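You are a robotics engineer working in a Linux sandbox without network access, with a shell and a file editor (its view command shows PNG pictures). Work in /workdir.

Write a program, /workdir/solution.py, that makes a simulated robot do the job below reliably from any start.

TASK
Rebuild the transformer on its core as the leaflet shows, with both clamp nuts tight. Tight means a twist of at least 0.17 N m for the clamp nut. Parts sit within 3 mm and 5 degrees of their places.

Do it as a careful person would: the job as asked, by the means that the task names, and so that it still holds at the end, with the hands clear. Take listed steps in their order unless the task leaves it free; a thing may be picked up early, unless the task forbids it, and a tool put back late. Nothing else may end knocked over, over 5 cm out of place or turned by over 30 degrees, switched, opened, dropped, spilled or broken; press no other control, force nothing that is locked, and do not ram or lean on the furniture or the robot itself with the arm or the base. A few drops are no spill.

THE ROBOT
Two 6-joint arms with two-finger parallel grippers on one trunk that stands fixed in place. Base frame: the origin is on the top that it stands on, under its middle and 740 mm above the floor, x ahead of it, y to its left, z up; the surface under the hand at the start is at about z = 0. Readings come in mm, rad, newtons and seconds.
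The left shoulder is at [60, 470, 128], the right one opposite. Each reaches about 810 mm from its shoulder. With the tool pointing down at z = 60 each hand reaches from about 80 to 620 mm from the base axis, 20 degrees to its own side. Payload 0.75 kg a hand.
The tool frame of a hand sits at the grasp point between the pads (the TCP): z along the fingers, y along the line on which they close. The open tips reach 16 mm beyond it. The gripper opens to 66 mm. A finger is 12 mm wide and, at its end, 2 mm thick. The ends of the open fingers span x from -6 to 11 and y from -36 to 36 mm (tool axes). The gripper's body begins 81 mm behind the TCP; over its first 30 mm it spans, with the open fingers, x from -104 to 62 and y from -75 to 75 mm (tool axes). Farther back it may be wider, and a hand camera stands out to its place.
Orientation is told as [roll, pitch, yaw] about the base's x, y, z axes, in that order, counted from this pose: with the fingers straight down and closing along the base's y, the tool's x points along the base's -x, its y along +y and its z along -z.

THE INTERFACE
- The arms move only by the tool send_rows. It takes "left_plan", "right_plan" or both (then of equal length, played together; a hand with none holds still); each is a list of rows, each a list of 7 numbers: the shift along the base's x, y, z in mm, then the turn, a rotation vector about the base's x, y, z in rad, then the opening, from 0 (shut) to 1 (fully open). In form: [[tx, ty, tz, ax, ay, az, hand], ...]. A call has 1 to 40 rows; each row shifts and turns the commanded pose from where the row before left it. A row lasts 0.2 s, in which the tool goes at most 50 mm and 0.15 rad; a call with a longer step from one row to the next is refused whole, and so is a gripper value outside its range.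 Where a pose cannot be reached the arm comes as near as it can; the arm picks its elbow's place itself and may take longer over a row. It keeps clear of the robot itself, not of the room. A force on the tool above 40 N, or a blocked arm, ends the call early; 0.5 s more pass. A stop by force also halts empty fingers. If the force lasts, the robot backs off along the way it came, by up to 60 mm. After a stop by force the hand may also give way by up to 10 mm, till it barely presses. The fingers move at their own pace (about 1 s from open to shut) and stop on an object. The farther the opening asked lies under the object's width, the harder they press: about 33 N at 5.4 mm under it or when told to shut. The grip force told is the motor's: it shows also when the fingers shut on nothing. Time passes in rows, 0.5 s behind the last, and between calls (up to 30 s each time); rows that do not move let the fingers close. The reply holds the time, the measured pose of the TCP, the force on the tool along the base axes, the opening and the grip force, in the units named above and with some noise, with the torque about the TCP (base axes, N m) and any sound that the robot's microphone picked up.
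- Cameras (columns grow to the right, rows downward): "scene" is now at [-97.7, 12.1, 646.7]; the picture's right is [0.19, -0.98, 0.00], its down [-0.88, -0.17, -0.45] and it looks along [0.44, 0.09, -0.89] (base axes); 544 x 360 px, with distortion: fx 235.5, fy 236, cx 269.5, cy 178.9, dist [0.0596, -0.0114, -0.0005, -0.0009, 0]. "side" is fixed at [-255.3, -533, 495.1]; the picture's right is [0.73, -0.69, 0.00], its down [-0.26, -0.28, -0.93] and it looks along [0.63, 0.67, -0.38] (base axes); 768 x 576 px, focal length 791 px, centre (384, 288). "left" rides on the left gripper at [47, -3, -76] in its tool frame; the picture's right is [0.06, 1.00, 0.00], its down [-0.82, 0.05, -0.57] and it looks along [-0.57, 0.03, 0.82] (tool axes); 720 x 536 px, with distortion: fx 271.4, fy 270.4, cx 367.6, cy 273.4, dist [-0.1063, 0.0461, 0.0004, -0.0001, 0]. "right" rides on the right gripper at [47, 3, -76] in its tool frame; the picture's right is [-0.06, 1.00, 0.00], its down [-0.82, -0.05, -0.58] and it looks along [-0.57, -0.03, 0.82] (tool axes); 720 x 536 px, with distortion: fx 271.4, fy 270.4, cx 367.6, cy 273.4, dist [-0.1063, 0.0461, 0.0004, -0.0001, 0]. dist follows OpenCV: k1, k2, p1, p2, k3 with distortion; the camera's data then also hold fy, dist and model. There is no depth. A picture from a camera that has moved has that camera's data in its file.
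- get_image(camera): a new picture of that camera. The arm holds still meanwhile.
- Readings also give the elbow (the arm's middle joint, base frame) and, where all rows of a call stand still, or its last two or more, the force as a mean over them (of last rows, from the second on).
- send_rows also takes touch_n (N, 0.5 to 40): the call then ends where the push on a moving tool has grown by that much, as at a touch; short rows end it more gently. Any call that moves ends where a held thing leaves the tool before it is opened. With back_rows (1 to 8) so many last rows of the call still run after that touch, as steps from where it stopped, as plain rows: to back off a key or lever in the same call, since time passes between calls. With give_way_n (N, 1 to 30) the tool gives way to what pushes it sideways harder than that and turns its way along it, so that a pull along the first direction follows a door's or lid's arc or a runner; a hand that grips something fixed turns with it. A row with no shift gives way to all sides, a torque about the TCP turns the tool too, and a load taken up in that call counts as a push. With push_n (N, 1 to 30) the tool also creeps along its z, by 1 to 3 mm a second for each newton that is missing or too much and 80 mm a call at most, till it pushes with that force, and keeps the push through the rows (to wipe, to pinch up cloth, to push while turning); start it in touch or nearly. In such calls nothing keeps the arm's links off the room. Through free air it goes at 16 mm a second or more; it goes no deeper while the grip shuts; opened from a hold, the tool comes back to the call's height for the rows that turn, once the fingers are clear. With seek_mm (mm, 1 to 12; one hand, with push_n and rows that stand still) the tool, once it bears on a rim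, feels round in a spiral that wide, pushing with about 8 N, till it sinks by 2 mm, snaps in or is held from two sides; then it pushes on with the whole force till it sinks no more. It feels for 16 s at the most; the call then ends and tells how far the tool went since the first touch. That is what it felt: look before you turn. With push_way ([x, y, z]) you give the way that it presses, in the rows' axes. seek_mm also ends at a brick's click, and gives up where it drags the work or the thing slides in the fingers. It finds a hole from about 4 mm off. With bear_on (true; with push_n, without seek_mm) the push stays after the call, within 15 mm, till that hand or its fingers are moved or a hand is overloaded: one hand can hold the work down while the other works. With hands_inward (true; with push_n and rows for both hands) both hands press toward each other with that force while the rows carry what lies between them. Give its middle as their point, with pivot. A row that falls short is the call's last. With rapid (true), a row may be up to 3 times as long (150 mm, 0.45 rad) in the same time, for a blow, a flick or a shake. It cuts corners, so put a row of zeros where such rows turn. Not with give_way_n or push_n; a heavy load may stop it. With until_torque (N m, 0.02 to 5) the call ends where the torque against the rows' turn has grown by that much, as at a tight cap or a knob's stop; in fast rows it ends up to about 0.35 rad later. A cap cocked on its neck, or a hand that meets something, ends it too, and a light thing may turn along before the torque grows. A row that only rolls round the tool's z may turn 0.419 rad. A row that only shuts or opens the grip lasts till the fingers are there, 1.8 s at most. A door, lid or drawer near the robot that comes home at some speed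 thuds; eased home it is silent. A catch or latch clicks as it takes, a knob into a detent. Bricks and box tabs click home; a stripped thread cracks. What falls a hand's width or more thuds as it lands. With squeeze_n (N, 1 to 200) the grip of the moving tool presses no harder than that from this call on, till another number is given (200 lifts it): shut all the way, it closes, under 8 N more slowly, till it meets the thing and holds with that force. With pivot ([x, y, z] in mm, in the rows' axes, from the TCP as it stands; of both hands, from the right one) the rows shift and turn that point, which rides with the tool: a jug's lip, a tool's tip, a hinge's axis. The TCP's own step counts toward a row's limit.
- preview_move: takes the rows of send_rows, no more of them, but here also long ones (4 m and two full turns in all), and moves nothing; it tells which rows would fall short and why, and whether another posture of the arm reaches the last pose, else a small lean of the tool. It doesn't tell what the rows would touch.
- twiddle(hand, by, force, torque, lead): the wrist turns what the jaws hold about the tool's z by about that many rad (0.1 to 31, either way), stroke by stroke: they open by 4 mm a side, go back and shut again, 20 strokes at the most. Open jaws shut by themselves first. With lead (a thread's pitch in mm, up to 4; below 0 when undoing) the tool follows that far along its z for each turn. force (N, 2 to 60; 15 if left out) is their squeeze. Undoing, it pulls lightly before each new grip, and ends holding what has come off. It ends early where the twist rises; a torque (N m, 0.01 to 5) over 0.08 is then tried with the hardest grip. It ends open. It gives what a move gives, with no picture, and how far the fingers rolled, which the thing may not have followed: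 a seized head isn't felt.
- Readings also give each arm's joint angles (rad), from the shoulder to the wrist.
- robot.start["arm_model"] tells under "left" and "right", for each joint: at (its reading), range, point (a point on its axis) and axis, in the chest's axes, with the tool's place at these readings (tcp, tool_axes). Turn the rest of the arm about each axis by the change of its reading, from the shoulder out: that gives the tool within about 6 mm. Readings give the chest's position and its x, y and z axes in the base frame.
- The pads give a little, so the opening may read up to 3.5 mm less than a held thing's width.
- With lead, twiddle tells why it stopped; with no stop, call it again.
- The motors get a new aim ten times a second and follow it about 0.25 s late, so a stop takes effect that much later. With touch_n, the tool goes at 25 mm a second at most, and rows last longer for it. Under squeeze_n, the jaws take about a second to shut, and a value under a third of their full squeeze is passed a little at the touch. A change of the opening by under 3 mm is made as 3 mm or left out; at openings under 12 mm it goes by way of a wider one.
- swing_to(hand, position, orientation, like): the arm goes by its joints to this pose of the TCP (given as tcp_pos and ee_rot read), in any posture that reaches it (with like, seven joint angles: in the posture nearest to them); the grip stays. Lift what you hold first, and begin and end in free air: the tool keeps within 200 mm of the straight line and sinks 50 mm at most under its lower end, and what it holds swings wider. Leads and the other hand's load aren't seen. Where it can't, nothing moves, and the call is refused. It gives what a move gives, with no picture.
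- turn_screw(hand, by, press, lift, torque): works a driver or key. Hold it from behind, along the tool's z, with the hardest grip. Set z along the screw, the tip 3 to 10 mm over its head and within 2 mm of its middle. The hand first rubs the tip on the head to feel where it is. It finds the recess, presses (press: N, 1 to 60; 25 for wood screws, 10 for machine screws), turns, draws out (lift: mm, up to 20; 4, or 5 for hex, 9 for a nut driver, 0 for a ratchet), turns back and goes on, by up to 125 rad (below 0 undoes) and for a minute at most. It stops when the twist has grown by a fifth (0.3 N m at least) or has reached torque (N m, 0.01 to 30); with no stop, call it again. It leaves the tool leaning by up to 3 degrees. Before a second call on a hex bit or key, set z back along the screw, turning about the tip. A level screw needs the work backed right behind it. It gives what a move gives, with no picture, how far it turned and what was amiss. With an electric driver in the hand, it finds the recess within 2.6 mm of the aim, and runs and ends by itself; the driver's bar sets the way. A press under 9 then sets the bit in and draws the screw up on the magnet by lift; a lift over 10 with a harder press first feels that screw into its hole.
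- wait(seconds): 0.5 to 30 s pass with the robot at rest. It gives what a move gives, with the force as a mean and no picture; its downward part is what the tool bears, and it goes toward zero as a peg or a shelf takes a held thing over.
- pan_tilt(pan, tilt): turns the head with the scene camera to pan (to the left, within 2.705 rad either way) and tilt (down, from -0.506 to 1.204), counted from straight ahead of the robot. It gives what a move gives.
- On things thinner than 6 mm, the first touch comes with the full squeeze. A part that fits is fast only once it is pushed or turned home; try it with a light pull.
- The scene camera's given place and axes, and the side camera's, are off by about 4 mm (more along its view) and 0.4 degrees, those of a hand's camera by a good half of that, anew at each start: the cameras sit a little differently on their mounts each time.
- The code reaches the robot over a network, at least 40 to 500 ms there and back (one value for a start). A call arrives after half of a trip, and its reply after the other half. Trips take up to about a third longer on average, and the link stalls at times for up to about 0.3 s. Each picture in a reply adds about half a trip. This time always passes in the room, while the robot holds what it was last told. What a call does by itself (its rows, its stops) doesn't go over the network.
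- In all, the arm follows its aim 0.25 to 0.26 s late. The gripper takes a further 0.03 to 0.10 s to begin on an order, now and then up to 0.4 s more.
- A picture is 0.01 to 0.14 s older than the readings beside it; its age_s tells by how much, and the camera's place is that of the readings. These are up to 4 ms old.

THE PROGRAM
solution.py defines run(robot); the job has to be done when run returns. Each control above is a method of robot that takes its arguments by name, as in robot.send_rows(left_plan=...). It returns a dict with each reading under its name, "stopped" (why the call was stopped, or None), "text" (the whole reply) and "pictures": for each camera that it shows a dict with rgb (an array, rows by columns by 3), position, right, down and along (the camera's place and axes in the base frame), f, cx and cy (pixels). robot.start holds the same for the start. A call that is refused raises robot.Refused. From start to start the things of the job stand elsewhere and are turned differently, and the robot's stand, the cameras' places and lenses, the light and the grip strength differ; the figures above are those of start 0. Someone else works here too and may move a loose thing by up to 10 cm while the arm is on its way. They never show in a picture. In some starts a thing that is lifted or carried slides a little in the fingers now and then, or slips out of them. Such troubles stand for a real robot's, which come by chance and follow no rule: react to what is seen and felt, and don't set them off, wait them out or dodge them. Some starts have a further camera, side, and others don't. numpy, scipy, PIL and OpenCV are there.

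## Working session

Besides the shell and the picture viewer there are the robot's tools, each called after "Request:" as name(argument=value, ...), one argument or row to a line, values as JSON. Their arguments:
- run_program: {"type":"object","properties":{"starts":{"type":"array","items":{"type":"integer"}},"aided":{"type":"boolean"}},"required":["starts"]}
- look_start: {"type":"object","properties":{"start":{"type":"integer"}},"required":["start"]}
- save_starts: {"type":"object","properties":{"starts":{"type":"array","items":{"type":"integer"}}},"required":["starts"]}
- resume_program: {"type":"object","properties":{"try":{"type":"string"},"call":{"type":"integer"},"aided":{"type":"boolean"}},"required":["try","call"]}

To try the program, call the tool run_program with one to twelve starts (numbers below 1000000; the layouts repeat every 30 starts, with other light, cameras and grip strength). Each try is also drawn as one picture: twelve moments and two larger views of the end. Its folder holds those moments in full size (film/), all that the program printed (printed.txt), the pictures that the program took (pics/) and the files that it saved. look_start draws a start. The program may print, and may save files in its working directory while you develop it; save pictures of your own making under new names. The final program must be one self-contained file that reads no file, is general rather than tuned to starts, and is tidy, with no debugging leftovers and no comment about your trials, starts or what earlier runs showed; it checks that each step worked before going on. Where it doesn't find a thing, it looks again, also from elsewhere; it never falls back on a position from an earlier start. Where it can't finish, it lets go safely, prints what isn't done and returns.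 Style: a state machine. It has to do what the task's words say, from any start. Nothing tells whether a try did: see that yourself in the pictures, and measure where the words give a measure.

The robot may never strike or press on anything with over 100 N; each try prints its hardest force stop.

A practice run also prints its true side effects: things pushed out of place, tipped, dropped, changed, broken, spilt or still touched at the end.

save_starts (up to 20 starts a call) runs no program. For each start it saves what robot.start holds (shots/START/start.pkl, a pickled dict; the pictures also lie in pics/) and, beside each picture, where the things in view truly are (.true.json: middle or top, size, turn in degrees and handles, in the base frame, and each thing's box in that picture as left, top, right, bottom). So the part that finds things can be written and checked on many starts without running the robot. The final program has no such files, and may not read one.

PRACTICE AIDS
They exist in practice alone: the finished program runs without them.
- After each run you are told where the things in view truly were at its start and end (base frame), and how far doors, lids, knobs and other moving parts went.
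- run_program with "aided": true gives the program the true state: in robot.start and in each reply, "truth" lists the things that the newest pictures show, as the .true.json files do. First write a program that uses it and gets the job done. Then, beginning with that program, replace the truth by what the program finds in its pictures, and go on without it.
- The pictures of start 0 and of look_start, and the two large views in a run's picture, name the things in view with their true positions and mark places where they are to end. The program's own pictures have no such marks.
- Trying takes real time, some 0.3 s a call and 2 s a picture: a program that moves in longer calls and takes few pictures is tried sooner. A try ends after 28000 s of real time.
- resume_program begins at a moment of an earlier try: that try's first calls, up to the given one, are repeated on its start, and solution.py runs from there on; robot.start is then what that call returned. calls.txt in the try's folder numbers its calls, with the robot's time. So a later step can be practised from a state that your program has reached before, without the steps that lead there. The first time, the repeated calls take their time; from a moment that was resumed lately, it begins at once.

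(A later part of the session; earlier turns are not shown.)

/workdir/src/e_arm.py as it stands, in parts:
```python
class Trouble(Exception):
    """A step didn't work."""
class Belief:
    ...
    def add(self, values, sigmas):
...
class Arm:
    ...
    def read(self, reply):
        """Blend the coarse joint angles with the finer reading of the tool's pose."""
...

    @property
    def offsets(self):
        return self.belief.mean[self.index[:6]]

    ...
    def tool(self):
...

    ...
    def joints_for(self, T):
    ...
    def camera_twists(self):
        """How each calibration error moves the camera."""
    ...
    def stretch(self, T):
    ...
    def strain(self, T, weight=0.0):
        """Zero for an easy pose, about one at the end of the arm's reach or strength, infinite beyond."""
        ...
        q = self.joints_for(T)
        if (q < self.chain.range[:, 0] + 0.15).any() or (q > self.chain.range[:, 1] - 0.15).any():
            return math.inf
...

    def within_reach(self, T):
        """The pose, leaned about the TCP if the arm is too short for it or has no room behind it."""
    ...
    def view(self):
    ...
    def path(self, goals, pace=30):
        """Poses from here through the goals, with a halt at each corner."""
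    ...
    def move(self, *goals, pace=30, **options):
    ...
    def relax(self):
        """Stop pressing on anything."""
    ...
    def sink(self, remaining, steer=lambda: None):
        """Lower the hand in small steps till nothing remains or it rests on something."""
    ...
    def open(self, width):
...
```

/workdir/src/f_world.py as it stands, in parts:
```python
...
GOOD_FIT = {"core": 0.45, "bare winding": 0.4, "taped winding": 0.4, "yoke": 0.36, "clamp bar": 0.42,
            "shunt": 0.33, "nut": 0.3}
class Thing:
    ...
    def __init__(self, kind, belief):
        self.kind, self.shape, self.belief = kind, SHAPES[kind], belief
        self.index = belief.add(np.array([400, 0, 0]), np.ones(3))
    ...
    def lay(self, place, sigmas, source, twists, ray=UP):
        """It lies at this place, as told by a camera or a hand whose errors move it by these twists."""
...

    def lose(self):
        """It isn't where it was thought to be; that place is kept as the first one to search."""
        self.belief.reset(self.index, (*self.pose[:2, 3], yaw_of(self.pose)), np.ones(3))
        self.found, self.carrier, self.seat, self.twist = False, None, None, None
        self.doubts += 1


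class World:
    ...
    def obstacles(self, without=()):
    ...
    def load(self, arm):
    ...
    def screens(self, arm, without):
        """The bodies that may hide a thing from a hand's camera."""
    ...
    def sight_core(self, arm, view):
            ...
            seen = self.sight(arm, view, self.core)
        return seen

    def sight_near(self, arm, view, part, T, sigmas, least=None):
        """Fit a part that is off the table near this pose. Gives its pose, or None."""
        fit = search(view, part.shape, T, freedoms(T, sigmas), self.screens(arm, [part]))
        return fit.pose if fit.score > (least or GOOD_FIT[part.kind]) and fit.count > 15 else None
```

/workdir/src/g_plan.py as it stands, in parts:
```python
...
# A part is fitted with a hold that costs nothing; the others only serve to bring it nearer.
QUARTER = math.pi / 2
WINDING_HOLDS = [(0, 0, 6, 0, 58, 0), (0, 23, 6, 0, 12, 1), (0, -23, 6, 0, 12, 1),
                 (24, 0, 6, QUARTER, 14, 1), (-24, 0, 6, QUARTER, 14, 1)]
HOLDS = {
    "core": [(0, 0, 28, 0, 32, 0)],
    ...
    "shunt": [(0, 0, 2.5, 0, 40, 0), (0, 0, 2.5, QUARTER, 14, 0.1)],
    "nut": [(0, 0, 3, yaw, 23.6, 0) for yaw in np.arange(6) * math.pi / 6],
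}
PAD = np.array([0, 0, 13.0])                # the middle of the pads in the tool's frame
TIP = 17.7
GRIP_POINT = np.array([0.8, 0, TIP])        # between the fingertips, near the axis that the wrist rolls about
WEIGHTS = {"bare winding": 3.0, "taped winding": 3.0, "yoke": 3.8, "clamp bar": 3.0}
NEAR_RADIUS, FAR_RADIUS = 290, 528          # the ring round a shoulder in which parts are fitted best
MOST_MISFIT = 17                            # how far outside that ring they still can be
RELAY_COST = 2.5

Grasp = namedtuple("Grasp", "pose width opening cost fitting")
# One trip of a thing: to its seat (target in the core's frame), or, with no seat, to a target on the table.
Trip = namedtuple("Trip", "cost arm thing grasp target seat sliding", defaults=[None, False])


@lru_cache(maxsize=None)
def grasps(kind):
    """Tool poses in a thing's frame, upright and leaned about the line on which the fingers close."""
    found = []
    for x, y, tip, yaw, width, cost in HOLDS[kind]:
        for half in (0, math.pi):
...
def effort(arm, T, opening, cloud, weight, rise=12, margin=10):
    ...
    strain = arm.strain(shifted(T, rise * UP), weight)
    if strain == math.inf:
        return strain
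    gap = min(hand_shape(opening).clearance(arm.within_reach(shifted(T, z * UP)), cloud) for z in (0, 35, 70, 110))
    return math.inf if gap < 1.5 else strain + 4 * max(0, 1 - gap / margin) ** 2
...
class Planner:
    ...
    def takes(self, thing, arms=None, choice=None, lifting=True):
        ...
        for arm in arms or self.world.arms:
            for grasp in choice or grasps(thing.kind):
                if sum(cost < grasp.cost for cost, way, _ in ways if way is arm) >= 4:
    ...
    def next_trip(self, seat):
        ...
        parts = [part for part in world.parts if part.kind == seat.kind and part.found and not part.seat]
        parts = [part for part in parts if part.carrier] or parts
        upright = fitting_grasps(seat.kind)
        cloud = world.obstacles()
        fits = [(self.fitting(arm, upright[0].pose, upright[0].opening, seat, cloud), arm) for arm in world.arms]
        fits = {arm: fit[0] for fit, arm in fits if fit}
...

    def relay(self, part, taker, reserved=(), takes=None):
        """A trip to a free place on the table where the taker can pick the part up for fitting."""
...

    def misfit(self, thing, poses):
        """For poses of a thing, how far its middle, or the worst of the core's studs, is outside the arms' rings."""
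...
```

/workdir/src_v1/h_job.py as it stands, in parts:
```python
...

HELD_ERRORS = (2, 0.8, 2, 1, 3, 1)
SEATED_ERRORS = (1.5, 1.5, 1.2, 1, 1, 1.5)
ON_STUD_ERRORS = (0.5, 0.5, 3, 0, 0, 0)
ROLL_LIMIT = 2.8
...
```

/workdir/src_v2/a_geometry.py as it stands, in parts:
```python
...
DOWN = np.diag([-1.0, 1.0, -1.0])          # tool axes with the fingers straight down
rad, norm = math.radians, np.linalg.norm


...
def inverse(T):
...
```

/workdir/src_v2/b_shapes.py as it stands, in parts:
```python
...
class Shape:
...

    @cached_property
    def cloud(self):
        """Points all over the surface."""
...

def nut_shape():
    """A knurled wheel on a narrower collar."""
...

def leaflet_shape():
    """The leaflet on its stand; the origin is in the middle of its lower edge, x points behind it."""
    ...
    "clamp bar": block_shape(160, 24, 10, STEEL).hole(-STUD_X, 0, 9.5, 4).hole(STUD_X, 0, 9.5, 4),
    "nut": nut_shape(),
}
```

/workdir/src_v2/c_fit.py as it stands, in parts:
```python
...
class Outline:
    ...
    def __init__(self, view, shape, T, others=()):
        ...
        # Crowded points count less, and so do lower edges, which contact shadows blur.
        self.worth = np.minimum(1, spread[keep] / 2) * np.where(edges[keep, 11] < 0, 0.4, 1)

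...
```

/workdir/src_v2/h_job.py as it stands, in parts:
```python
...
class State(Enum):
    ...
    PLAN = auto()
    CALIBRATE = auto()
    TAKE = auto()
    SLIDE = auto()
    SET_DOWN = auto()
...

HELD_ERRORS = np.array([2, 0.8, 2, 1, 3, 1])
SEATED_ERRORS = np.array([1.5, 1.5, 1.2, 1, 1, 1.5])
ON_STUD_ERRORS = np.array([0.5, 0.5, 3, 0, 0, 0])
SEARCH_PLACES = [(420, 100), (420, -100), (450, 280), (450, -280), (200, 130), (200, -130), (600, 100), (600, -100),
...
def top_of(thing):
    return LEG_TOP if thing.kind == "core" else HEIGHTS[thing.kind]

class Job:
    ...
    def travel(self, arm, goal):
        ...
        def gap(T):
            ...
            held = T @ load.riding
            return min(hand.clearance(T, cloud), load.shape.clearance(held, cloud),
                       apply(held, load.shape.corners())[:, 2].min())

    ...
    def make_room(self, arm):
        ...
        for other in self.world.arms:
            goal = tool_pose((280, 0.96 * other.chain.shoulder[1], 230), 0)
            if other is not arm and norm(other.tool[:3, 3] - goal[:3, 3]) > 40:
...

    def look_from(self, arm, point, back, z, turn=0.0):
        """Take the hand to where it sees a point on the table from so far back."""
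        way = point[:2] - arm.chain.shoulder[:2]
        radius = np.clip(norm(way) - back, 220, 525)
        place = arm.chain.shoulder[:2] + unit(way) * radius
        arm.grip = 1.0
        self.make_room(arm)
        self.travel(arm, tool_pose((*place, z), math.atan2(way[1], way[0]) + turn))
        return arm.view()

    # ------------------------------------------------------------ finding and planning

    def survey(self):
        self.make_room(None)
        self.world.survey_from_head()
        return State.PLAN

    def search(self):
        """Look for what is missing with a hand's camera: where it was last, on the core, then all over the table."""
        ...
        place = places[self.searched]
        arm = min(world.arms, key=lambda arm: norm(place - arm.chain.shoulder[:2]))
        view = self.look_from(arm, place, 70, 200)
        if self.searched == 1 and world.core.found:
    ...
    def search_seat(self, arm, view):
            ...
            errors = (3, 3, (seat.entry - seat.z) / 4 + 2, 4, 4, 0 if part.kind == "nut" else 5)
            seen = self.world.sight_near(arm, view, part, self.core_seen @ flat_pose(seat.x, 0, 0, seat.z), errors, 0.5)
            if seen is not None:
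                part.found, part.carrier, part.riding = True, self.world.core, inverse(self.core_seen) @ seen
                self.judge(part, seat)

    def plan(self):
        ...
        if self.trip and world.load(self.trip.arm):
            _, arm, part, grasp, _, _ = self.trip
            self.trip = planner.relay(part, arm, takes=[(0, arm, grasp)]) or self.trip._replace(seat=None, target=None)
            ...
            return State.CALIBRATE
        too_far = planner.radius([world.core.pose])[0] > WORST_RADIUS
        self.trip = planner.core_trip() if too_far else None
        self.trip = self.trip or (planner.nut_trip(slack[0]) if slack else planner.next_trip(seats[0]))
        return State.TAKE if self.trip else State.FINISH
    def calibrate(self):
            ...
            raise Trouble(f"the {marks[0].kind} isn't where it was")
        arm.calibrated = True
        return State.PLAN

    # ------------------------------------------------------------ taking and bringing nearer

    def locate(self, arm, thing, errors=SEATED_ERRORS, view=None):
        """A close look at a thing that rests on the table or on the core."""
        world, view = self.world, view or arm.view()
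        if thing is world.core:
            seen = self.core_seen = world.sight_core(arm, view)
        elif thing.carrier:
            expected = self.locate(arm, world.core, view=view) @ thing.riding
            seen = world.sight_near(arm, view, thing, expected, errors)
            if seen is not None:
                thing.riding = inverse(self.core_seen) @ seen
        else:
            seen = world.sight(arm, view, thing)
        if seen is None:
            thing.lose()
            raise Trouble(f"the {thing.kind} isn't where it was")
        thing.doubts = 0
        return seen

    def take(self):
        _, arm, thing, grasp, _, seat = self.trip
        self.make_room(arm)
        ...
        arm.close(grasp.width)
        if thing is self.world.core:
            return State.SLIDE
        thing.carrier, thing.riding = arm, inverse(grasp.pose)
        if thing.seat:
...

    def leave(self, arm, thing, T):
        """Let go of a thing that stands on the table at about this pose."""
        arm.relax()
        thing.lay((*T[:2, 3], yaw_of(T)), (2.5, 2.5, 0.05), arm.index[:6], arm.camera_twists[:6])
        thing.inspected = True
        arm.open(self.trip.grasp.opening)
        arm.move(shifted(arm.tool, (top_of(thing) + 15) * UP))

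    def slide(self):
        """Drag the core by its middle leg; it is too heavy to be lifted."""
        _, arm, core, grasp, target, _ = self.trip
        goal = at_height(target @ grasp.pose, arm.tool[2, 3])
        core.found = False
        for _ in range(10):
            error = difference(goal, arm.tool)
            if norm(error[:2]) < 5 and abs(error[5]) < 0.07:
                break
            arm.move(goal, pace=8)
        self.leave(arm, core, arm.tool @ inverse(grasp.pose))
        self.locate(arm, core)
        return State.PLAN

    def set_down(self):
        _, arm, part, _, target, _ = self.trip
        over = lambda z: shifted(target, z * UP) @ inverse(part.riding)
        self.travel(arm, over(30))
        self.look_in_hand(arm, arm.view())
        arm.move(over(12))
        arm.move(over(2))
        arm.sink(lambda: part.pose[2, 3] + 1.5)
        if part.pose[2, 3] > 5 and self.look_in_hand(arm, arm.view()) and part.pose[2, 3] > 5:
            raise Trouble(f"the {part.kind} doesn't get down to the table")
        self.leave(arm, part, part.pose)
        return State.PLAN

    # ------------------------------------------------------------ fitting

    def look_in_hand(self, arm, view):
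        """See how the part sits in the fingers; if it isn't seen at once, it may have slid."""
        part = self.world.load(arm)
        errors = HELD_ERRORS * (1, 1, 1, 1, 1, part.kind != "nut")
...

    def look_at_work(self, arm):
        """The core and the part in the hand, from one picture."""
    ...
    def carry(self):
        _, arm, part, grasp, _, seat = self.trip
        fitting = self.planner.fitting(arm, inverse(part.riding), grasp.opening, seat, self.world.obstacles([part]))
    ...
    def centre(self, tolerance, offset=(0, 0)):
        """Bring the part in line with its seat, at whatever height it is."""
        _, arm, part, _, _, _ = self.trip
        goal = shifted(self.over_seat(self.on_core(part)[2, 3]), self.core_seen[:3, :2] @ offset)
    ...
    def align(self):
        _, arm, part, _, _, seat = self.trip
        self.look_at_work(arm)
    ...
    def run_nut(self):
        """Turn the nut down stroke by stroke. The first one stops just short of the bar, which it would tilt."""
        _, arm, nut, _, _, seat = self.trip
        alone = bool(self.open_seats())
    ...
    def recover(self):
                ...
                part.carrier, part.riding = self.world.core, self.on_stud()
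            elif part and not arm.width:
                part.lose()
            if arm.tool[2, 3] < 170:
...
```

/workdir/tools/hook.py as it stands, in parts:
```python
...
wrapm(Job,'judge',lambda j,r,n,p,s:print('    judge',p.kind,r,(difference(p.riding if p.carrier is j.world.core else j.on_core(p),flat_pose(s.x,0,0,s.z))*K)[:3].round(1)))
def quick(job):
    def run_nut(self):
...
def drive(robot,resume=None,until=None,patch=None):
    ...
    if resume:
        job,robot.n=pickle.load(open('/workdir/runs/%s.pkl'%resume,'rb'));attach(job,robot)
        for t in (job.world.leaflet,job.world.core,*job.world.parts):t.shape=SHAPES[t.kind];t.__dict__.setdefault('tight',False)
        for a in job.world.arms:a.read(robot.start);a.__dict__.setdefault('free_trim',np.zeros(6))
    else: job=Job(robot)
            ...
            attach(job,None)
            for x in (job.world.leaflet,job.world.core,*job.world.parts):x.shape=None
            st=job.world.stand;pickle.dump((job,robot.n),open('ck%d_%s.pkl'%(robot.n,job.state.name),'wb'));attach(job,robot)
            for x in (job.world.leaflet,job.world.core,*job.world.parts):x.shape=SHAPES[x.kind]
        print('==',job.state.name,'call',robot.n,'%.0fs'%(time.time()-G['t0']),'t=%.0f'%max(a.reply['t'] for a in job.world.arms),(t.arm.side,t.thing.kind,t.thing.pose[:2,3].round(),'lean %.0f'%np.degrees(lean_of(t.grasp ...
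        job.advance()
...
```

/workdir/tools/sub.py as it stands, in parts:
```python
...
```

```bash
cd /workdir && python - <<'E'
import sys;sys.path.insert(0,'tools')
from sub import *
G='src/a_geometry.py'
sub(G,"rad, norm = math.radians, np.linalg.norm\n","QUARTER = math.pi / 2\nrad, norm = math.radians, np.linalg.norm\n")
S='src/b_shapes.py'
sub(S,'''    @cached_property
    def cloud(self):''','''    def lowest(self, T):
        return apply(T, self.corners())[:, 2].min()

    @cached_property
    def height(self):
        return self.corners()[:, 2].max()

    def tipped(self, turn):
        """The pose in which it stands over the origin after this turn."""
        corners = self.corners() @ rotation(turn).T
        middle = (corners.min(0) + corners.max(0)) / 2
        return pose((-middle[0], -middle[1], -corners[:, 2].min()), rotation(turn))

    def on_edge(self, turn):
        """The same body after a turn, as a shape of its own."""
        T, shape = self.tipped(turn), Shape(self.spacing)
        for _, material, points in self.solids:
            shape.hull(apply(T, points), material)
        directions = self.edges[:, 3:12].reshape(-1, 3, 3) @ T[:3, :3].T
        shape.edges = np.c_[apply(T, self.edges[:, :3]), directions.reshape(-1, 9), self.edges[:, 12]]
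        return shape

    @cached_property
    def cloud(self):''')
cut(S,'def nut_shape():','def leaflet_shape','''def nut_shape(wheel, collar):
    """A knurled wheel and a narrower collar, each between two heights."""
    shape = Shape(1.5).prism(circle(0, 0, 12.33, 36), *wheel, BLACK).hole(0, 0, 14, 3.3)
    return shape.prism(circle(0, 0, 7.5, 16), *collar, BLACK, edges=collar > wheel)


''')
sub(S,'''    "nut": nut_shape(),
}
''','''    "nut": nut_shape((4, 14), (0, 4)),
    "yoke on edge": block_shape(96, 16, 32, BLACK),
    "clamp bar on edge": block_shape(160, 10, 24, STEEL),
    "shunt on edge": block_shape(9, 40, 14, IRON),
    "nut upside down": nut_shape((0, 10), (10, 14)),
    "nut on edge": nut_shape((0, 10), (10, 14)).on_edge((0, QUARTER, 0)),
}
''')
sub('src/c_fit.py',"np.where(edges[keep, 11] < 0, 0.4, 1)","np.where(edges[keep, 11] < -0.5, 0.4, 1)")
W='src/f_world.py'
cut(W,'''        self.kind, self.shape, self.belief = kind''','''    @property
    def pose''','''        self.kind, self.belief = kind, belief
        self.lie = kind                     # the name of its shape as it lies now
        self.index = belief.add(np.array([400, 0, 0]), np.ones(3))
        self.found = False
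        self.doubts = 0                     # times in a row that it was not where it was looked for
        self.inspected = False              # seen from close by where it lies now
        self.fallen = False                 # it isn't known which side is up
        self.carrier, self.riding = None, None
        self.seat = None
        self.twist = None                   # what a nut held when it was tightened

    @property
    def shape(self):
        return SHAPES[self.lie]

''')
sub(W,'''    def lose(self):
        """It isn't where it was thought to be; that place is kept as the first one to search."""
''','''    def lose(self, fallen=False):
        """It isn't where it was thought to be; that place is kept as the first one to search."""
''')
sub(W,'''        self.doubts += 1
''','''        self.doubts += 1
        self.fallen = self.kind != "core" and (fallen or self.doubts > 1)
''')
sub(W,'''    def sight_near(self, arm, view, part, T, sigmas, least=None):
        """Fit a part that is off the table near this pose. Gives its pose, or None."""
        fit = search(view, part.shape, T, freedoms(T, sigmas), self.screens(arm, [part]))
        return fit.pose if fit.score > (least or GOOD_FIT[part.kind]) and fit.count > 15 else None
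''','''    def sight_near(self, arm, view, part, T, free, least=None):
        """Fit a part that is off the table near this pose. Gives its pose, or None."""
        fit = search(view, part.shape, T, free, self.screens(arm, [part]))
        return fit.pose if fit.score > (least or GOOD_FIT[part.kind]) and fit.count > 15 else None

    def weigh_lies(self, arm, view, part, guesses):
        """Fit each guess (merit, lie, pose) at how a fallen part lies to one more view; with none, begin them."""
        sigmas = (1, 1, 0.4, 0, 0, 2) if guesses else (6, 6, 0, 0, 0, 15)
        guesses = guesses or [(0, lie, part.pose @ flat_pose(0, 0, turn * QUARTER / 2)) for lie in SHAPES
                              if lie.startswith(part.kind) for turn in range(8 if lie == "nut on edge" else 1)]
        weighed = []
        for merit, lie, T in guesses:
            fit = search(view, SHAPES[lie], T, freedoms(T, sigmas), self.screens(arm, [part]))
            weighed.append((merit + fit.score - 0.004 * fit.amounts @ fit.amounts, lie, fit.pose))
        return sorted(weighed, key=lambda guess: -guess[0])[:5]
''')
P='src/g_plan.py'
sub(P,"QUARTER = math.pi / 2\n","")
sub(P,'''    "nut": [(0, 0, 3, yaw, 23.6, 0) for yaw in np.arange(6) * math.pi / 6],
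}
''','''    "nut": [(0, 0, 3, yaw, 23.6, 0) for yaw in np.arange(6) * math.pi / 6],
    "yoke on edge": [(0, 0, 19, 0, 16, 0)],
    "clamp bar on edge": [(0, 0, 13, 0, 10, 0)],
    "shunt on edge": [(0, 0, 7, QUARTER, 9, 0)],
    "nut upside down": [(0, 0, 2.5, yaw, 23.6, 0) for yaw in np.arange(6) * math.pi / 6],
    "nut on edge": [(-3.5, 0, 4, 0, 23.6, 0)],
}
# Turns that set a fallen part right. A block is tipped till it falls flat; a nut is turned by a quarter at a time.
TURNS = {
    "yoke on edge": [(0.75, 0, 0), (-0.75, 0, 0)],
    "clamp bar on edge": [(0.7, 0, 0), (-0.7, 0, 0)],
    "shunt on edge": [(0, 0.87, 0), (0, -0.87, 0)],
    "nut upside down": [QUARTER * np.array([math.sin(a), -math.cos(a), 0]) for a in np.arange(12) * math.pi / 6],
    "nut on edge": [(0, QUARTER, 0)],
}
''')
sub(P,'''Trip = namedtuple("Trip", "cost arm thing grasp target seat sliding", defaults=[None, False])''','''Trip = namedtuple("Trip", "cost arm thing grasp target seat sliding", defaults=(None, False))''')
sub(P,'''def grasps(kind):''','''def grasps(lie):''')
sub(P,"in HOLDS[kind]:","in HOLDS[lie]:")
sub(P,'''    if strain == math.inf:
        return strain
''','''    if strain == math.inf or hand_shape(0).lowest(T) < 0.5:
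        return math.inf
''')
sub(P,"choice or grasps(thing.kind)","choice or grasps(thing.lie)")
sub(P,'''        parts = [part for part in parts if part.carrier] or parts
''','''        parts = [part for part in parts if part.carrier] or parts
        if any(part.lie != part.kind for part in parts):
            return self.turn_trip(next(part for part in parts if part.lie != part.kind))
''')
cut(P,'    def relay(self','    def misfit','''    def free_spots(self, part, cloud, arms):
        """(cost, pose) for the best places to put a part down where these arms reach it with ease."""
        spots = GRID[56:-56:8, 40:-80:8].reshape(-1, 2)
        room = cKDTree(cloud[:, :2]).query(spots)[0] - abs(part.shape.corners()[:, 1]).max()
        costs = (np.maximum(70 - room, 0) / 45) ** 2 + norm(spots - part.pose[:2, 3], axis=1) / 3000
        for arm in arms:
            costs += (np.maximum(abs(norm(spots - arm.chain.shoulder[:2], axis=1) - 420) - 80, 0) / 70) ** 2
        return [(costs[k], flat_pose(*spots[k], yaw)) for k in np.argsort(costs)[:40]
                for yaw in np.arange(12) * math.pi / 6]

    def relay(self, part, taker, reserved=(), takes=None):
        """A trip to a free place on the table where the taker can pick the part up."""
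        cloud, weight = np.vstack([self.world.obstacles([part]), *reserved]), WEIGHTS.get(part.kind, 0)
        work = lambda arm, T, grasp: effort(arm, T @ grasp.pose, grasp.opening, cloud, weight, margin=20)
        best = None
        for cost, arm, grasp in (takes or self.takes(part))[:4]:
            for more, T in self.free_spots(part, cloud, (arm, taker)):
                if best and best.cost < cost + more + 0.3:
                    break
                total = cost + more + work(arm, T, grasp)
                if total < math.inf and part.shape.clearance(T, cloud) > 14:
                    total += min(work(taker, T, upright) for upright in fitting_grasps(part.lie)[:4])
                    best = cheapest([Trip(total, arm, part, grasp, T), *([best] if best else [])])
        return best

    def turn_trip(self, part):
        """The trip that turns a fallen part toward its right side, or first brings it to where that can be done."""
        cloud, weight, best = self.world.obstacles([part]), WEIGHTS.get(part.kind, 0), None
        for tilt in map(part.shape.tipped, TURNS[part.lie]):
            choice = [grasp for grasp in grasps(part.lie) if (tilt @ grasp.pose)[2, 2] < -0.63]
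            for cost, arm, grasp in self.takes(part, choice=choice)[:4]:
                for more, T in self.free_spots(part, cloud, [arm]):
                    if best and best.cost < cost + more + 0.3:
                        break
                    total = cost + more + effort(arm, T @ tilt @ grasp.pose, grasp.opening, cloud, weight, margin=25)
                    if total < math.inf and part.shape.clearance(T @ tilt, cloud) > 35:
                        best = cheapest([Trip(total, arm, part, grasp, T @ tilt), *([best] if best else [])])
        return best or cheapest(filter(None, (self.relay(part, arm) for arm in self.world.arms)))

''')
A='src/e_arm.py'
sub(A,'''        if (q < self.chain.range[:, 0] + 0.15).any() or (q > self.chain.range[:, 1] - 0.15).any():''','''        if (q < self.chain.range[:, 0] + 0.15).any() or (q > self.chain.range[:, 1] - 0.15).any() or q[4] < 0.4:''')
J='src/h_job.py'
s=open('/workdir/'+J).read()
for a,b in (("_, arm, thing, grasp, _, seat = self.trip","_, arm, thing, grasp, _, seat, sliding = self.trip"),
 ("_, arm, core, grasp, target, _ = self.trip","arm, thing, grasp, target = self.trip[1:5]"),
 ("_, arm, part, _, target, _ = self.trip","arm, part, target = self.trip.arm, self.trip.thing, self.trip.target"),
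 ("_, arm, part, grasp, _, seat = self.trip","_, arm, part, grasp, _, seat, _ = self.trip"),
 ("_, arm, part, _, _, _ = self.trip","arm, part = self.trip.arm, self.trip.thing"),
 ("_, arm, part, grasp, _, _ = self.trip","arm, part, grasp = self.trip[1:4]"),
 ("_, arm, part, _, _, seat = self.trip","arm, part, seat = self.trip.arm, self.trip.thing, self.trip.seat"),
 ("_, arm, nut, _, _, seat = self.trip","arm, nut, seat = self.trip.arm, self.trip.thing, self.trip.seat")):
    assert a in s,a;s=s.replace(a,b)
open('/workdir/'+J,'w').write(s)
sub(J,"    CALIBRATE = auto()\n","    CALIBRATE = auto()\n    IDENTIFY = auto()\n")
sub(J,'''LEG_TOP if thing.kind == "core" else HEIGHTS[thing.kind]''','''LEG_TOP if thing.kind == "core" else thing.shape.height''')
sub(J,'''            return min(hand.clearance(T, cloud), load.shape.clearance(held, cloud),
                       apply(held, load.shape.corners())[:, 2].min())''','''            return min(hand.clearance(T, cloud), load.shape.clearance(held, cloud), load.shape.lowest(held))''')
sub(J,"goal = tool_pose((280, 0.96","goal = tool_pose((330, 0.96")
cut(J,'    def look_from(','    # ------------------------------------------------------------ finding','''    def look_from(self, arm, point, back, z, turn=0.0):
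        """Take the hand, turned away from the line to its shoulder, to where it sees a point from so far back."""
        centre = arm.chain.shoulder[:2]
        yaw = math.atan2(*(point[:2] - centre)[::-1]) + turn
        way = point[:2] - back * np.array([math.cos(yaw), math.sin(yaw)]) - centre
        arm.grip = 1.0
        self.make_room(arm)
        goal = tool_pose((*centre + unit(way) * np.clip(norm(way), 220, 525), z), yaw)
        cloud = self.world.obstacles()
        while hand_shape(66).clearance(arm.within_reach(goal), cloud) < 15 and goal[2, 3] < 240:
            goal = shifted(goal, 15 * UP)
        self.travel(arm, goal)
        return arm.view()

    def nearest_arm(self, point):
        return min(self.world.arms, key=lambda arm: norm(point[:2] - arm.chain.shoulder[:2]))

''')
sub(J,'''        arm = min(world.arms, key=lambda arm: norm(place - arm.chain.shoulder[:2]))
''','''        arm = self.nearest_arm(place)
''')
sub(J,'''            seen = self.world.sight_near(arm, view, part, self.core_seen @ flat_pose(seat.x, 0, 0, seat.z), errors, 0.5)
''','''            T, part.lie = self.core_seen @ flat_pose(seat.x, 0, 0, seat.z), part.kind
            seen = self.world.sight_near(arm, view, part, T, freedoms(T, errors), 0.5)
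''')
sub(J,'''                part.found, part.carrier, part.riding = True, self.world.core, inverse(self.core_seen) @ seen
''','''                part.carrier, part.riding = self.world.core, inverse(self.core_seen) @ seen
                part.found, part.fallen = True, False
''')
sub(J,'''        too_far = planner.radius([world.core.pose])[0] > WORST_RADIUS
        self.trip = planner.core_trip() if too_far else None
''','''        if any(part.found and part.fallen for part in world.parts):
            return State.IDENTIFY
        misplaced = planner.misfit(world.core, [world.core.pose])[0] > MOST_MISFIT
        self.trip = planner.slide_trip(world.core) if misplaced else None
''')
sub(J,'''        arm.calibrated = True
        return State.PLAN
''','''        arm.calibrated = True
        return State.PLAN

    def identify(self):
        """See from three sides which way up a part has fallen."""
        part = next(part for part in self.world.parts if part.found and part.fallen)
        arm, place, guesses = self.nearest_arm(part.pose[:3, 3]), part.pose[:3, 3], None
        for back, turn in ((0, 0), (35, 1.4), (35, -1.4)):
            guesses = self.world.weigh_lies(arm, self.look_from(arm, place, back, 75, turn), part, guesses)
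            place = guesses[0][2][:3, 3]
        merit, lie, T = guesses[0]
        if merit < 3 * GOOD_FIT[part.kind]:
            part.lose(fallen=True)
            raise Trouble(f"the {part.kind} can't be made out")
        part.lay((*T[:2, 3], yaw_of(T)), (1.5, 1.5, 0.04), arm.index, arm.camera_twists)
        part.lie, part.fallen, part.inspected = lie, False, True
        return State.PLAN
''')
sub(J,"seen = world.sight_near(arm, view, thing, expected, errors)","seen = world.sight_near(arm, view, thing, expected, freedoms(expected, errors))")
sub(J,'''        thing.doubts = 0
        return seen
''','''        return seen
''')
sub(J,'''        if thing is self.world.core:
            return State.SLIDE
''','''        thing.doubts = 0
        if sliding:
            return State.SLIDE
''')
cut(J,'    def leave(self','    def look_at_work','''    def leave(self, arm, thing, T):
        """Let go of a thing that stands on the table at about this pose. A tipped one falls over."""
        arm.relax()
        thing.lay((*T[:2, 3], yaw_of(T)), (2.5, 2.5, 0.05), arm.index[:6], arm.camera_twists[:6])
        thing.inspected = True
        if T[2, 2] < 0.9:
            arm.open(self.trip.grasp.width + 7)
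            arm.move(arm.tool @ pose((0, 0, -30)), pace=8)
            thing.lose(fallen=True)
        else:
            arm.open(self.trip.grasp.opening)
        arm.move(shifted(arm.tool, (top_of(thing) + 15) * UP))

    def slide(self):
        """Drag a thing that is too heavy to be lifted where it stands."""
        arm, thing, grasp, target = self.trip[1:5]
        goal = at_height(target @ grasp.pose, arm.tool[2, 3])
        thing.found = False
        for _ in range(10):
            error = difference(goal, arm.tool)
            if norm(error[:2]) < 5 and abs(error[5]) < 0.07:
                break
            arm.move(goal, pace=8)
        self.leave(arm, thing, arm.tool @ inverse(grasp.pose))
        self.locate(arm, thing)
        return State.PLAN

    def set_down(self):
        arm, part, target = self.trip.arm, self.trip.thing, self.trip.target
        over = lambda z: shifted(target, z * UP) @ inverse(part.riding)
        height = lambda: part.shape.lowest(part.pose)
        self.travel(arm, over(30))
        self.look_in_hand(arm, arm.view())
        arm.move(over(12))
        arm.move(over(2))
        arm.sink(lambda: height() + 1.5)
        if height() > 6 and self.look_in_hand(arm, arm.view()) and height() > 6:
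            raise Trouble(f"the {part.kind} doesn't get down to the table")
        self.leave(arm, part, part.pose)
        return State.PLAN if part.found else State.SURVEY

    # ------------------------------------------------------------ fitting

    def look_in_hand(self, arm, view):
        """See how the part sits in the fingers; if it isn't seen at once, it may have slid."""
        part = self.world.load(arm)
        pads = arm.tool @ pose(PAD)
        seen = self.world.sight_near(arm, view, part, part.pose, freedoms(pads, HELD_ERRORS), 0.5)
        if seen is None:
            seen = self.world.sight_near(arm, view, part, part.pose, freedoms(pads, SLID_ERRORS))
        if seen is not None:
            part.riding = inverse(arm.tool) @ seen
        return seen is not None

''')
sub(J,"HELD_ERRORS = np.array([2, 0.8, 2, 1, 3, 1])\n","HELD_ERRORS = (2, 0.8, 2, 1, 3, 1)\nSLID_ERRORS = (6, 0.8, 6, 1, 9, 1)\n")
sub(J,"SEATED_ERRORS = np.array([1.5, 1.5, 1.2, 1, 1, 1.5])\nON_STUD_ERRORS = np.array([0.5, 0.5, 3, 0, 0, 0])","SEATED_ERRORS = (1.5, 1.5, 1.2, 1, 1, 1.5)\nON_STUD_ERRORS = (0.5, 0.5, 3, 0, 0, 0)")
sub(J,'''            elif part and not arm.width:
                part.lose()''','''            elif part and not arm.width:
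                part.lose(fallen=True)''')
sub(J,"arm.sink(lambda: part.pose[2, 3] + 1.5)","arm.sink(lambda: part.shape.lowest(part.pose) + 1.5)")
H='tools/hook.py'
s=open(H).read()
s=s.replace("        for t in (job.world.leaflet,job.world.core,*job.world.parts):t.shape=SHAPES[t.kind];t.__dict__.setdefault('tight',False)\n","        for t in (job.world.leaflet,job.world.core,*job.world.parts):t.__dict__.pop('shape',0);t.__dict__.setdefault('lie',t.kind);t.__dict__.setdefault('fallen',False)\n")
s=s.replace("            for x in (job.world.leaflet,job.world.core,*job.world.parts):x.shape=None\n","").replace("            for x in (job.world.leaflet,job.world.core,*job.world.parts):x.shape=SHAPES[x.kind]\n","")
s=s.replace("t.thing.kind,t.thing.pose","t.thing.lie,'slide'*t.sliding,t.thing.pose")
s=s.replace("def quick(job):","wrapm(World,'weigh_lies',lambda w,r,n,*a:print('    lies',[(round(m,2),l,T[:3,3].round(1).tolist(),round(np.degrees(yaw_of(T)))) for m,l,T in r]))\ndef quick(job):")
s=s.replace("_, arm, nut, _, _, seat = self.trip","_, arm, nut, _, _, seat, _ = self.trip")
open(H,'w').write(s)
E
cat tools/t25.py
```

```text
from lib import *
import time
np.set_printoptions(suppress=True,linewidth=200,precision=2)
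class R: pass
World.sight_fingers=lambda *a:None
def world(s):
    r=R();r.start=load(s);w=World(r)
    for t in truth(s):
        k=KIND[t['name']];th=[x for x in (w.leaflet,w.core,*w.parts) if x.kind==k and not x.found][0]
        T=tpose(t) if k!='leaflet' else flat_pose(*t['centre'][:2],rad(t['yaw']+90))@pose((-96,0,0))
        w.belief.mean[th.index]=(*T[:2,3],yaw_of(T));th.found=True
    return w
def put(th,T): th.belief.mean[th.index]=(*T[:2,3],yaw_of(T))
if __name__=='__main__':
  for s in map(int,sys.argv[1:]) if sys.argv[1:] else range(30):
    w=world(s);P=Planner(w);o=[];t0=time.time()
    d=lambda t:'%s%s%s'%(t.arm.side[0].upper(),'' if lean_of(t.grasp.pose)<.01 else '/%d'%round(np.degrees(lean_of(t.grasp.pose))),'w' if abs(t.grasp.pose[:2,3]).max()>13 else '')
    while P.radius([w.core.pose])[0]>WORST_RADIUS:
        t=P.core_trip()
        if not t:o.append('NO CORE TRIP');break
        o.append('[%s %s %s %.1f]'%(t.thing.kind,d(t),(difference(t.target,t.thing.pose)*[1,1,1,1,1,57])[[0,1,5]].round().astype(int),t.cost));put(t.thing,t.target)
    for seat in SEATS:
        for k in range(3):
            t=P.next_trip(seat)
            if not t:o.append('NONE '+seat.kind);break
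            if t.seat:
                t.thing.carrier=w.core;t.thing.riding=flat_pose(seat.x,0,0,seat.z);o.append('%s%s %.1f |'%(seat.kind[:2],d(t),t.cost));break
            o.append('(%s>%d,%d)'%(d(t),*t.target[:2,3]));put(t.thing,t.target)
    print(s,'%.0fs'%(time.time()-t0),' '.join(o))
```

```bash
cd /workdir && python - <<'E'
import sys;sys.path.insert(0,'tools')
from sub import *
sub('tools/t25.py',"while P.radius([w.core.pose])[0]>WORST_RADIUS:\n        t=P.core_trip()","while P.misfit(w.core,[w.core.pose])[0]>MOST_MISFIT:\n        t=P.slide_trip(w.core)")
sub('tools/t25.py',"o.append('(%s>%d,%d)'%(d(t),*t.target[:2,3]))","o.append('(%s%s>%d,%d)'%('SLIDE '*t.sliding,d(t),*t.target[:2,3]))")
sub('tools/t25.py',"t.thing.carrier=w.core;","t.thing.carrier=w.core;t.thing.seat=seat;")
E
(python tools/t25.py $(seq 0 2 29) > /tmp/a.txt &  python tools/t25.py $(seq 1 2 29) > /tmp/b.txt; wait); sort -n /tmp/a.txt /tmp/b.txt
```

```text
0 2s [core R/12 [-24  24   0] 0.9] baL 0.0 | shL 0.0 | shR 1.4 | taL 0.0 | yoL 0.0 | clL 0.5 | (R>210,0) nuL 0.0 | nuR 0.0 |
1 2s baL 0.0 | (R>170,-20) shL 0.0 | (R>170,-20) shL 0.0 | (R>150,-20) taL 0.0 | yoL 0.0 | (L/24>390,100) clL 0.0 | (R>170,-20) nuL 0.0 | (R>170,-20) nuL 0.0 |
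2 1s baL 0.0 | shR 0.1 | shR 0.1 | taR 0.1 | yoL 0.0 | (L/12>410,120) clL 0.3 | nuL 0.0 | nuR 0.9 |
3 23s baL 0.0 | shR 1.7 | shR 0.3 | taR 0.8 | (R/36>390,-100) (SLIDE R/46>450,104) yoL 0.1 | clR 1.8 | nuL 1.1 | nuL 0.0 |
4 2s [core L [  0 -32   0] 0.6] baL 0.0 | (R>250,0) shL 0.0 | (R/12>250,0) shL 0.0 | (R>250,0) taL 0.0 | yoL 0.0 | clL 0.0 | nuL 0.0 | (R>230,0) nuL 0.0 |
5 2s [core L [-32  24   0] 1.1] baL 0.0 | shR 2.6 | (R>130,20) shL 0.0 | (R>150,-20) taL 0.0 | yoL 0.0 | clL 0.2 | nuR 0.3 | nuL 0.0 |
6 2s [core L [ 96 -56 -23] 7.0] baL 0.0 | (R>170,40) shL 0.0 | (L/12>130,60) shL 0.0 | (R>130,40) taL 0.0 | yoL 0.1 | (R>230,0) clL 0.0 | nuL 0.0 | nuL 0.9 |
7 3s [core L [-32  -8   0] 1.4] baL 0.0 | shL 0.2 | (R>250,-20) shL 0.0 | taL 0.8 | (R>250,-20) yoL 0.0 | clL 0.0 | nuR 0.7 | (R/24>230,0) nuL 0.0 |
8 3s baL 0.0 | shL 0.0 | (R>170,20) shL 0.3 | (R>170,-20) taL 0.0 | yoL 0.0 | (L/12>450,200) clL 0.1 | (R>230,0) nuL 0.0 | nuR 0.7 |
9 3s [core L/12 [-32  32 -23] 2.4] baL 0.1 | shL 0.1 | (R>170,20) shL 0.1 | (R>170,20) taL 0.1 | yoL 0.4 | clL 1.0 | nuL 0.4 | (R>230,0) nuL 0.2 |
10 2s baL 0.1 | (R>190,-40) shL 0.1 | (R>190,-40) shL 0.1 | (R>190,-40) taL 0.1 | yoL 0.1 | clL 0.1 | nuL 0.0 | (R>150,-20) nuL 0.0 |
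11 3s baL 0.0 | shL 0.0 | shR 0.3 | taR 0.0 | yoL 0.0 | clL 0.1 | nuR 0.0 | (R>110,-60) nuL 0.0 |
12 3s [core L [-48   0 -11] 2.6] baL 0.1 | (R>130,20) shL 0.0 | (R>130,20) shL 0.9 | (R>150,40) taL 0.1 | yoL 0.1 | clL 0.5 | nuL 0.2 | (R/12>450,-160) nuR 0.6 |
13 1s [core L [ 16 -32   0] 0.6] baL 0.0 | shL 0.0 | (R>150,20) shL 0.0 | (R>150,20) taL 0.0 | (R>170,-20) yoL 0.0 | clL 0.1 | nuL 0.0 | (R>170,-20) nuL 0.0 |
14 1s baL 0.0 | shL 0.0 | shR 1.5 | (R>210,40) taL 0.0 | yoL 0.0 | clL 0.1 | nuL 0.0 | nuR 0.6 |
15 3s (L>130,20) baR 0.0 | shR 0.0 | (L>130,20) shR 0.0 | taR 0.8 | (L>130,20) yoR 0.0 | (L>130,40) clR 0.0 | nuR 0.0 | (L/12>130,20) nuR 0.0 |
16 1s (L>150,20) baR 0.0 | shR 0.0 | shR 0.0 | (R/12w>370,-140) taR 0.0 | (L>150,20) yoR 0.0 | clR 0.4 | nuR 0.0 | nuR 0.1 |
17 2s baL 0.3 | (R>110,-60) shL 0.0 | shR 2.3 | (R>110,-60) taL 0.3 | (R>110,-60) yoL 0.7 | clL 1.0 | nuL 0.0 | (L/24>230,0) nuR 0.3 |
18 1s [core L [-32  -8   0] 0.5] baL 0.0 | (R>250,40) shL 0.0 | shR 2.3 | (R>250,40) taL 0.0 | yoL 0.0 | clL 0.1 | nuL 0.0 | nuR 0.3 |
19 2s baL 0.1 | (R>130,-40) shL 0.1 | (R>130,-40) shL 0.0 | (R/24>150,-40) taL 0.1 | yoL 0.0 | clL 0.0 | nuL 0.0 | (R>130,-40) nuL 0.0 |
20 2s baL 0.0 | shL 0.1 | shL 0.5 | taR 1.5 | (L/12>350,280) yoL 0.1 | (L/12>390,100) clL 0.1 | nuL 0.0 | nuL 0.0 |
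21 1s baL 2.9 | shR 0.3 | shR 0.1 | taR 0.0 | yoR 0.0 | (L/12>130,20) clR 0.1 | nuL 0.0 | nuR 0.0 |
22 1s baL 0.1 | shL 0.0 | shR 0.5 | (R>130,-40) taL 0.1 | yoL 0.0 | (R/12>130,-40) clL 0.0 | nuL 0.0 | nuR 0.0 |
23 1s baL 0.0 | shR 0.0 | shR 0.0 | taR 0.0 | yoL 0.0 | clL 0.2 | nuR 0.0 | nuL 0.0 |
24 1s baL 0.0 | (R>110,80) shL 0.0 | (R>110,80) shL 0.0 | (R>110,80) taL 0.0 | yoL 0.0 | (R>190,0) clL 0.0 | nuL 0.0 | nuL 0.0 |
25 5s (L/12w>510,260) baL 0.0 | shL 0.4 | shR 0.0 | taR 0.1 | yoL 0.0 | clL 1.3 | (R>130,40) nuL 0.0 | (R/12>410,-120) nuR 0.0 |
26 1s (L>150,20) baR 0.0 | shR 0.0 | (L>210,0) shR 0.0 | taR 0.0 | (L>230,0) yoR 0.0 | (L>230,0) clR 0.0 | nuR 0.0 | (L>230,0) nuR 0.0 |
27 1s (L>130,-60) baR 0.1 | shR 0.8 | (L/12>130,-60) shR 0.0 | taR 0.1 | yoR 0.2 | (L>170,20) clR 0.4 | nuL 0.0 | nuR 0.0 |
28 2s [core L [-16  32   0] 0.7] baL 0.2 | shL 0.0 | (R>150,-20) shL 0.0 | (R>150,-20) taL 0.0 | yoL 0.0 | clL 0.0 | nuL 0.0 | (R>230,0) nuL 0.4 |
29 5s [core L/12 [-80  32  23] 4.8] baL 0.0 | shL 0.4 | shL 1.0 | (R>150,-20) taL 0.1 | yoL 0.1 | clL 0.0 | nuR 1.4 | (R>170,-20) nuL 0.4 |
```

```bash
cd /workdir && cat > tools/t54.py <<'E'
from t25 import *
w=world(3);P=Planner(w)
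y=[p for p in w.parts if p.kind=='yoke'][0];cloud=w.obstacles([y])
for a in w.arms:
  for g in grasps('yoke'):
    T=y.pose@g.pose
    if a.stretch(shifted(T,12*UP))<597:print(a.side,g.pose[:3,3].round(),T[:3,2],'yaw %.0f'%np.degrees(yaw_of(T)),'s %.0f'%a.stretch(T),'strain %.1f'%a.strain(shifted(T,12*UP)),[round(hand_shape(g.opening).clearance(a.within_reach(shifted(T,z*UP)),cloud)) for z in(0,35,70,110)],round(hand_shape(0).lowest(T),1),a.joints_for(T))
E
python tools/t54.py
```

```text
left [ 8.  0. 22.] [-0.08 -0.58 -0.81] yaw -98 s 591 strain 0.8 [1, 13, 25, 35] 5.5 [0.6  1.06 0.64 0.6  1.2  1.87]
left [ 8. -0. 22.] [-0.08 -0.58 -0.81] yaw 82 s 591 strain 0.8 [1, 13, 25, 35] 3.7 [ 0.6   1.06  0.64  0.6   1.2  -1.27]
left [ 9.  0. 21.] [-0.1  -0.71 -0.69] yaw -98 s 578 strain 0.3 [-2, 7, 18, 30] 6.1 [0.55 1.02 0.81 0.83 1.1  1.67]
left [ 9. -0. 21.] [-0.1  -0.71 -0.69] yaw 82 s 578 strain 0.3 [-2, 7, 18, 30] 4.0 [ 0.55  1.02  0.81  0.83  1.1  -1.47]
left [22.  0. 22.] [-0.08 -0.58 -0.81] yaw -98 s 585 strain 0.6 [1, 14, 23, 34] 5.5 [0.57 1.02 0.72 0.62 1.18 1.83]
left [22. -0. 22.] [-0.08 -0.58 -0.81] yaw 82 s 585 strain 0.6 [1, 14, 23, 34] 3.7 [ 0.57  1.02  0.72  0.61  1.18 -1.31]
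left [23.  0. 21.] [-0.1  -0.71 -0.69] yaw -98 s 572 strain 0.2 [-5, 6, 15, 31] 6.1 [0.53 0.99 0.87 0.85 1.1  1.63]
left [23. -0. 21.] [-0.1  -0.71 -0.69] yaw 82 s 572 strain 0.2 [-5, 6, 15, 31] 4.0 [ 0.53  0.99  0.87  0.84  1.1  -1.51]
left [-5.  0. 21.] [-0.1  -0.71 -0.69] yaw -98 s 583 strain 0.5 [0, 9, 19, 33] 6.1 [0.57 1.05 0.74 0.82 1.11 1.71]
left [-5. -0. 21.] [-0.1  -0.71 -0.69] yaw 82 s 583 strain 0.5 [0, 9, 19, 33] 4.0 [ 0.57  1.05  0.74  0.82  1.11 -1.43]
right [-8.  0. 22.] [ 0.08  0.58 -0.81] yaw -98 s 582 strain 0.5 [19, 29, 39, 40] 3.7 [ 0.68  1.    0.76  0.51  0.96 -0.96]
right [-8.  0. 22.] [ 0.08  0.58 -0.81] yaw 82 s 582 strain 0.5 [19, 29, 39, 40] 5.5 [0.67 1.   0.76 0.51 0.96 2.18]
right [-9.  0. 21.] [ 0.1   0.71 -0.69] yaw -98 s 560 strain 0.0 [16, 27, 37, 40] 4.0 [ 0.64  0.93  0.98  0.81  0.79 -1.25]
right [-9.  0. 21.] [ 0.1   0.71 -0.69] yaw 82 s 560 strain 0.1 [10, 27, 37, 40] 6.1 [0.64 0.93 0.98 0.81 0.78 1.89]
right [ 6.  0. 22.] [ 0.08  0.58 -0.81] yaw -98 s 592 strain 0.9 [16, 26, 39, 40] 3.7 [ 0.69  1.07  0.62  0.48  1.02 -0.91]
right [ 6.  0. 22.] [ 0.08  0.58 -0.81] yaw 82 s 592 strain 0.9 [16, 26, 39, 40] 5.5 [0.69 1.07 0.62 0.49 1.01 2.23]
right [-22.   0.  22.] [ 0.08  0.58 -0.81] yaw -98 s 572 strain 0.2 [19, 31, 40, 40] 3.7 [ 0.66  0.95  0.87  0.54  0.92 -1.01]
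right [-22.   0.  22.] [ 0.08  0.58 -0.81] yaw 82 s 572 strain 0.2 [21, 31, 40, 40] 5.5 [0.66 0.95 0.87 0.54 0.92 2.13]
right [ 5.  0. 21.] [ 0.1   0.71 -0.69] yaw -98 s 570 strain 0.2 [15, 25, 35, 40] 4.0 [ 0.66  0.98  0.88  0.77  0.81 -1.19]
right [ 5.  0. 21.] [ 0.1   0.71 -0.69] yaw 82 s 570 strain 0.2 [2, 25, 35, 40] 6.1 [0.66 0.98 0.88 0.77 0.8  1.95]
right [-23.   0.  21.] [ 0.1   0.71 -0.69] yaw -98 s 551 strain 0.0 [10, 30, 38, 40] 4.0 [ 0.62  0.89  1.06  0.84  0.77 -1.31]
right [-23.   0.  21.] [ 0.1   0.71 -0.69] yaw 82 s 551 strain 0.0 [16, 30, 38, 40] 6.1 [0.62 0.89 1.06 0.85 0.77 1.83]
```

```bash
cd /workdir && cat > solution.py <<'E'
import sys; sys.path.insert(0,'/workdir/tools')
from hook import *
def run(robot):
    lib.MOST_TROUBLES=8
    drive(robot)
E
cat > tools/t55.py <<'E'
from t25 import *
for s in map(int,sys.argv[1:]):
    w=world(s);P=Planner(w);o=[]
    for p in w.parts[2:]:
        for lie in TURNS:
            if lie.startswith(p.kind):
                t0=time.time();p.lie=lie;t=P.turn_trip(p);p.lie=p.kind
                o.append('%s: '%lie[:2]+lie[-4:]+(' NONE' if not t else ' %s/%d %s c%.1f'%(t.arm.side[0],np.degrees(lean_of(t.grasp.pose)),'turn' if t.target[2,2]<.9 else 'RELAY',t.cost))+' %.0fs'%(time.time()-t0))
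    print(s,' | '.join(o))
E
python tools/t55.py 0 1 3 6 7
```

```text
0 yo: edge l/0 turn c0.0 0s | cl: edge l/11 turn c1.3 1s | sh: edge l/0 turn c0.2 0s | sh: edge r/0 turn c0.1 0s | nu: down r/46 turn c4.4 0s | nu: edge r/0 RELAY c0.1 1s | nu: down r/46 turn c4.5 0s | nu: edge r/0 RELAY c0.0 1s
1 yo: edge l/0 turn c0.2 0s | cl: edge l/24 turn c1.5 0s | sh: edge r/0 turn c0.1 0s | sh: edge r/0 turn c0.1 0s | nu: down r/46 turn c4.5 0s | nu: edge l/46 turn c4.5 0s | nu: down l/46 turn c4.5 0s | nu: edge r/46 turn c4.7 0s
3 yo: edge NONE 0s | cl: edge l/24 turn c1.6 0s | sh: edge r/0 turn c0.0 0s | sh: edge r/0 turn c0.2 0s | nu: down l/46 turn c4.5 0s | nu: edge l/0 RELAY c0.3 0s | nu: down l/46 turn c4.5 0s | nu: edge l/46 turn c4.5 0s
6 yo: edge r/0 turn c0.1 0s | cl: edge r/0 turn c0.0 0s | sh: edge l/0 turn c0.3 0s | sh: edge r/0 turn c0.1 0s | nu: down r/46 turn c4.4 0s | nu: edge r/46 turn c4.4 0s | nu: down r/46 turn c4.6 0s | nu: edge l/0 RELAY c0.0 0s
7 yo: edge r/0 turn c0.1 0s | cl: edge r/0 turn c0.0 0s | sh: edge l/0 turn c0.1 0s | sh: edge r/0 turn c0.0 0s | nu: down r/46 turn c4.6 0s | nu: edge r/46 turn c4.5 0s | nu: down r/46 turn c4.6 0s | nu: edge r/46 turn c7.5 0s
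```

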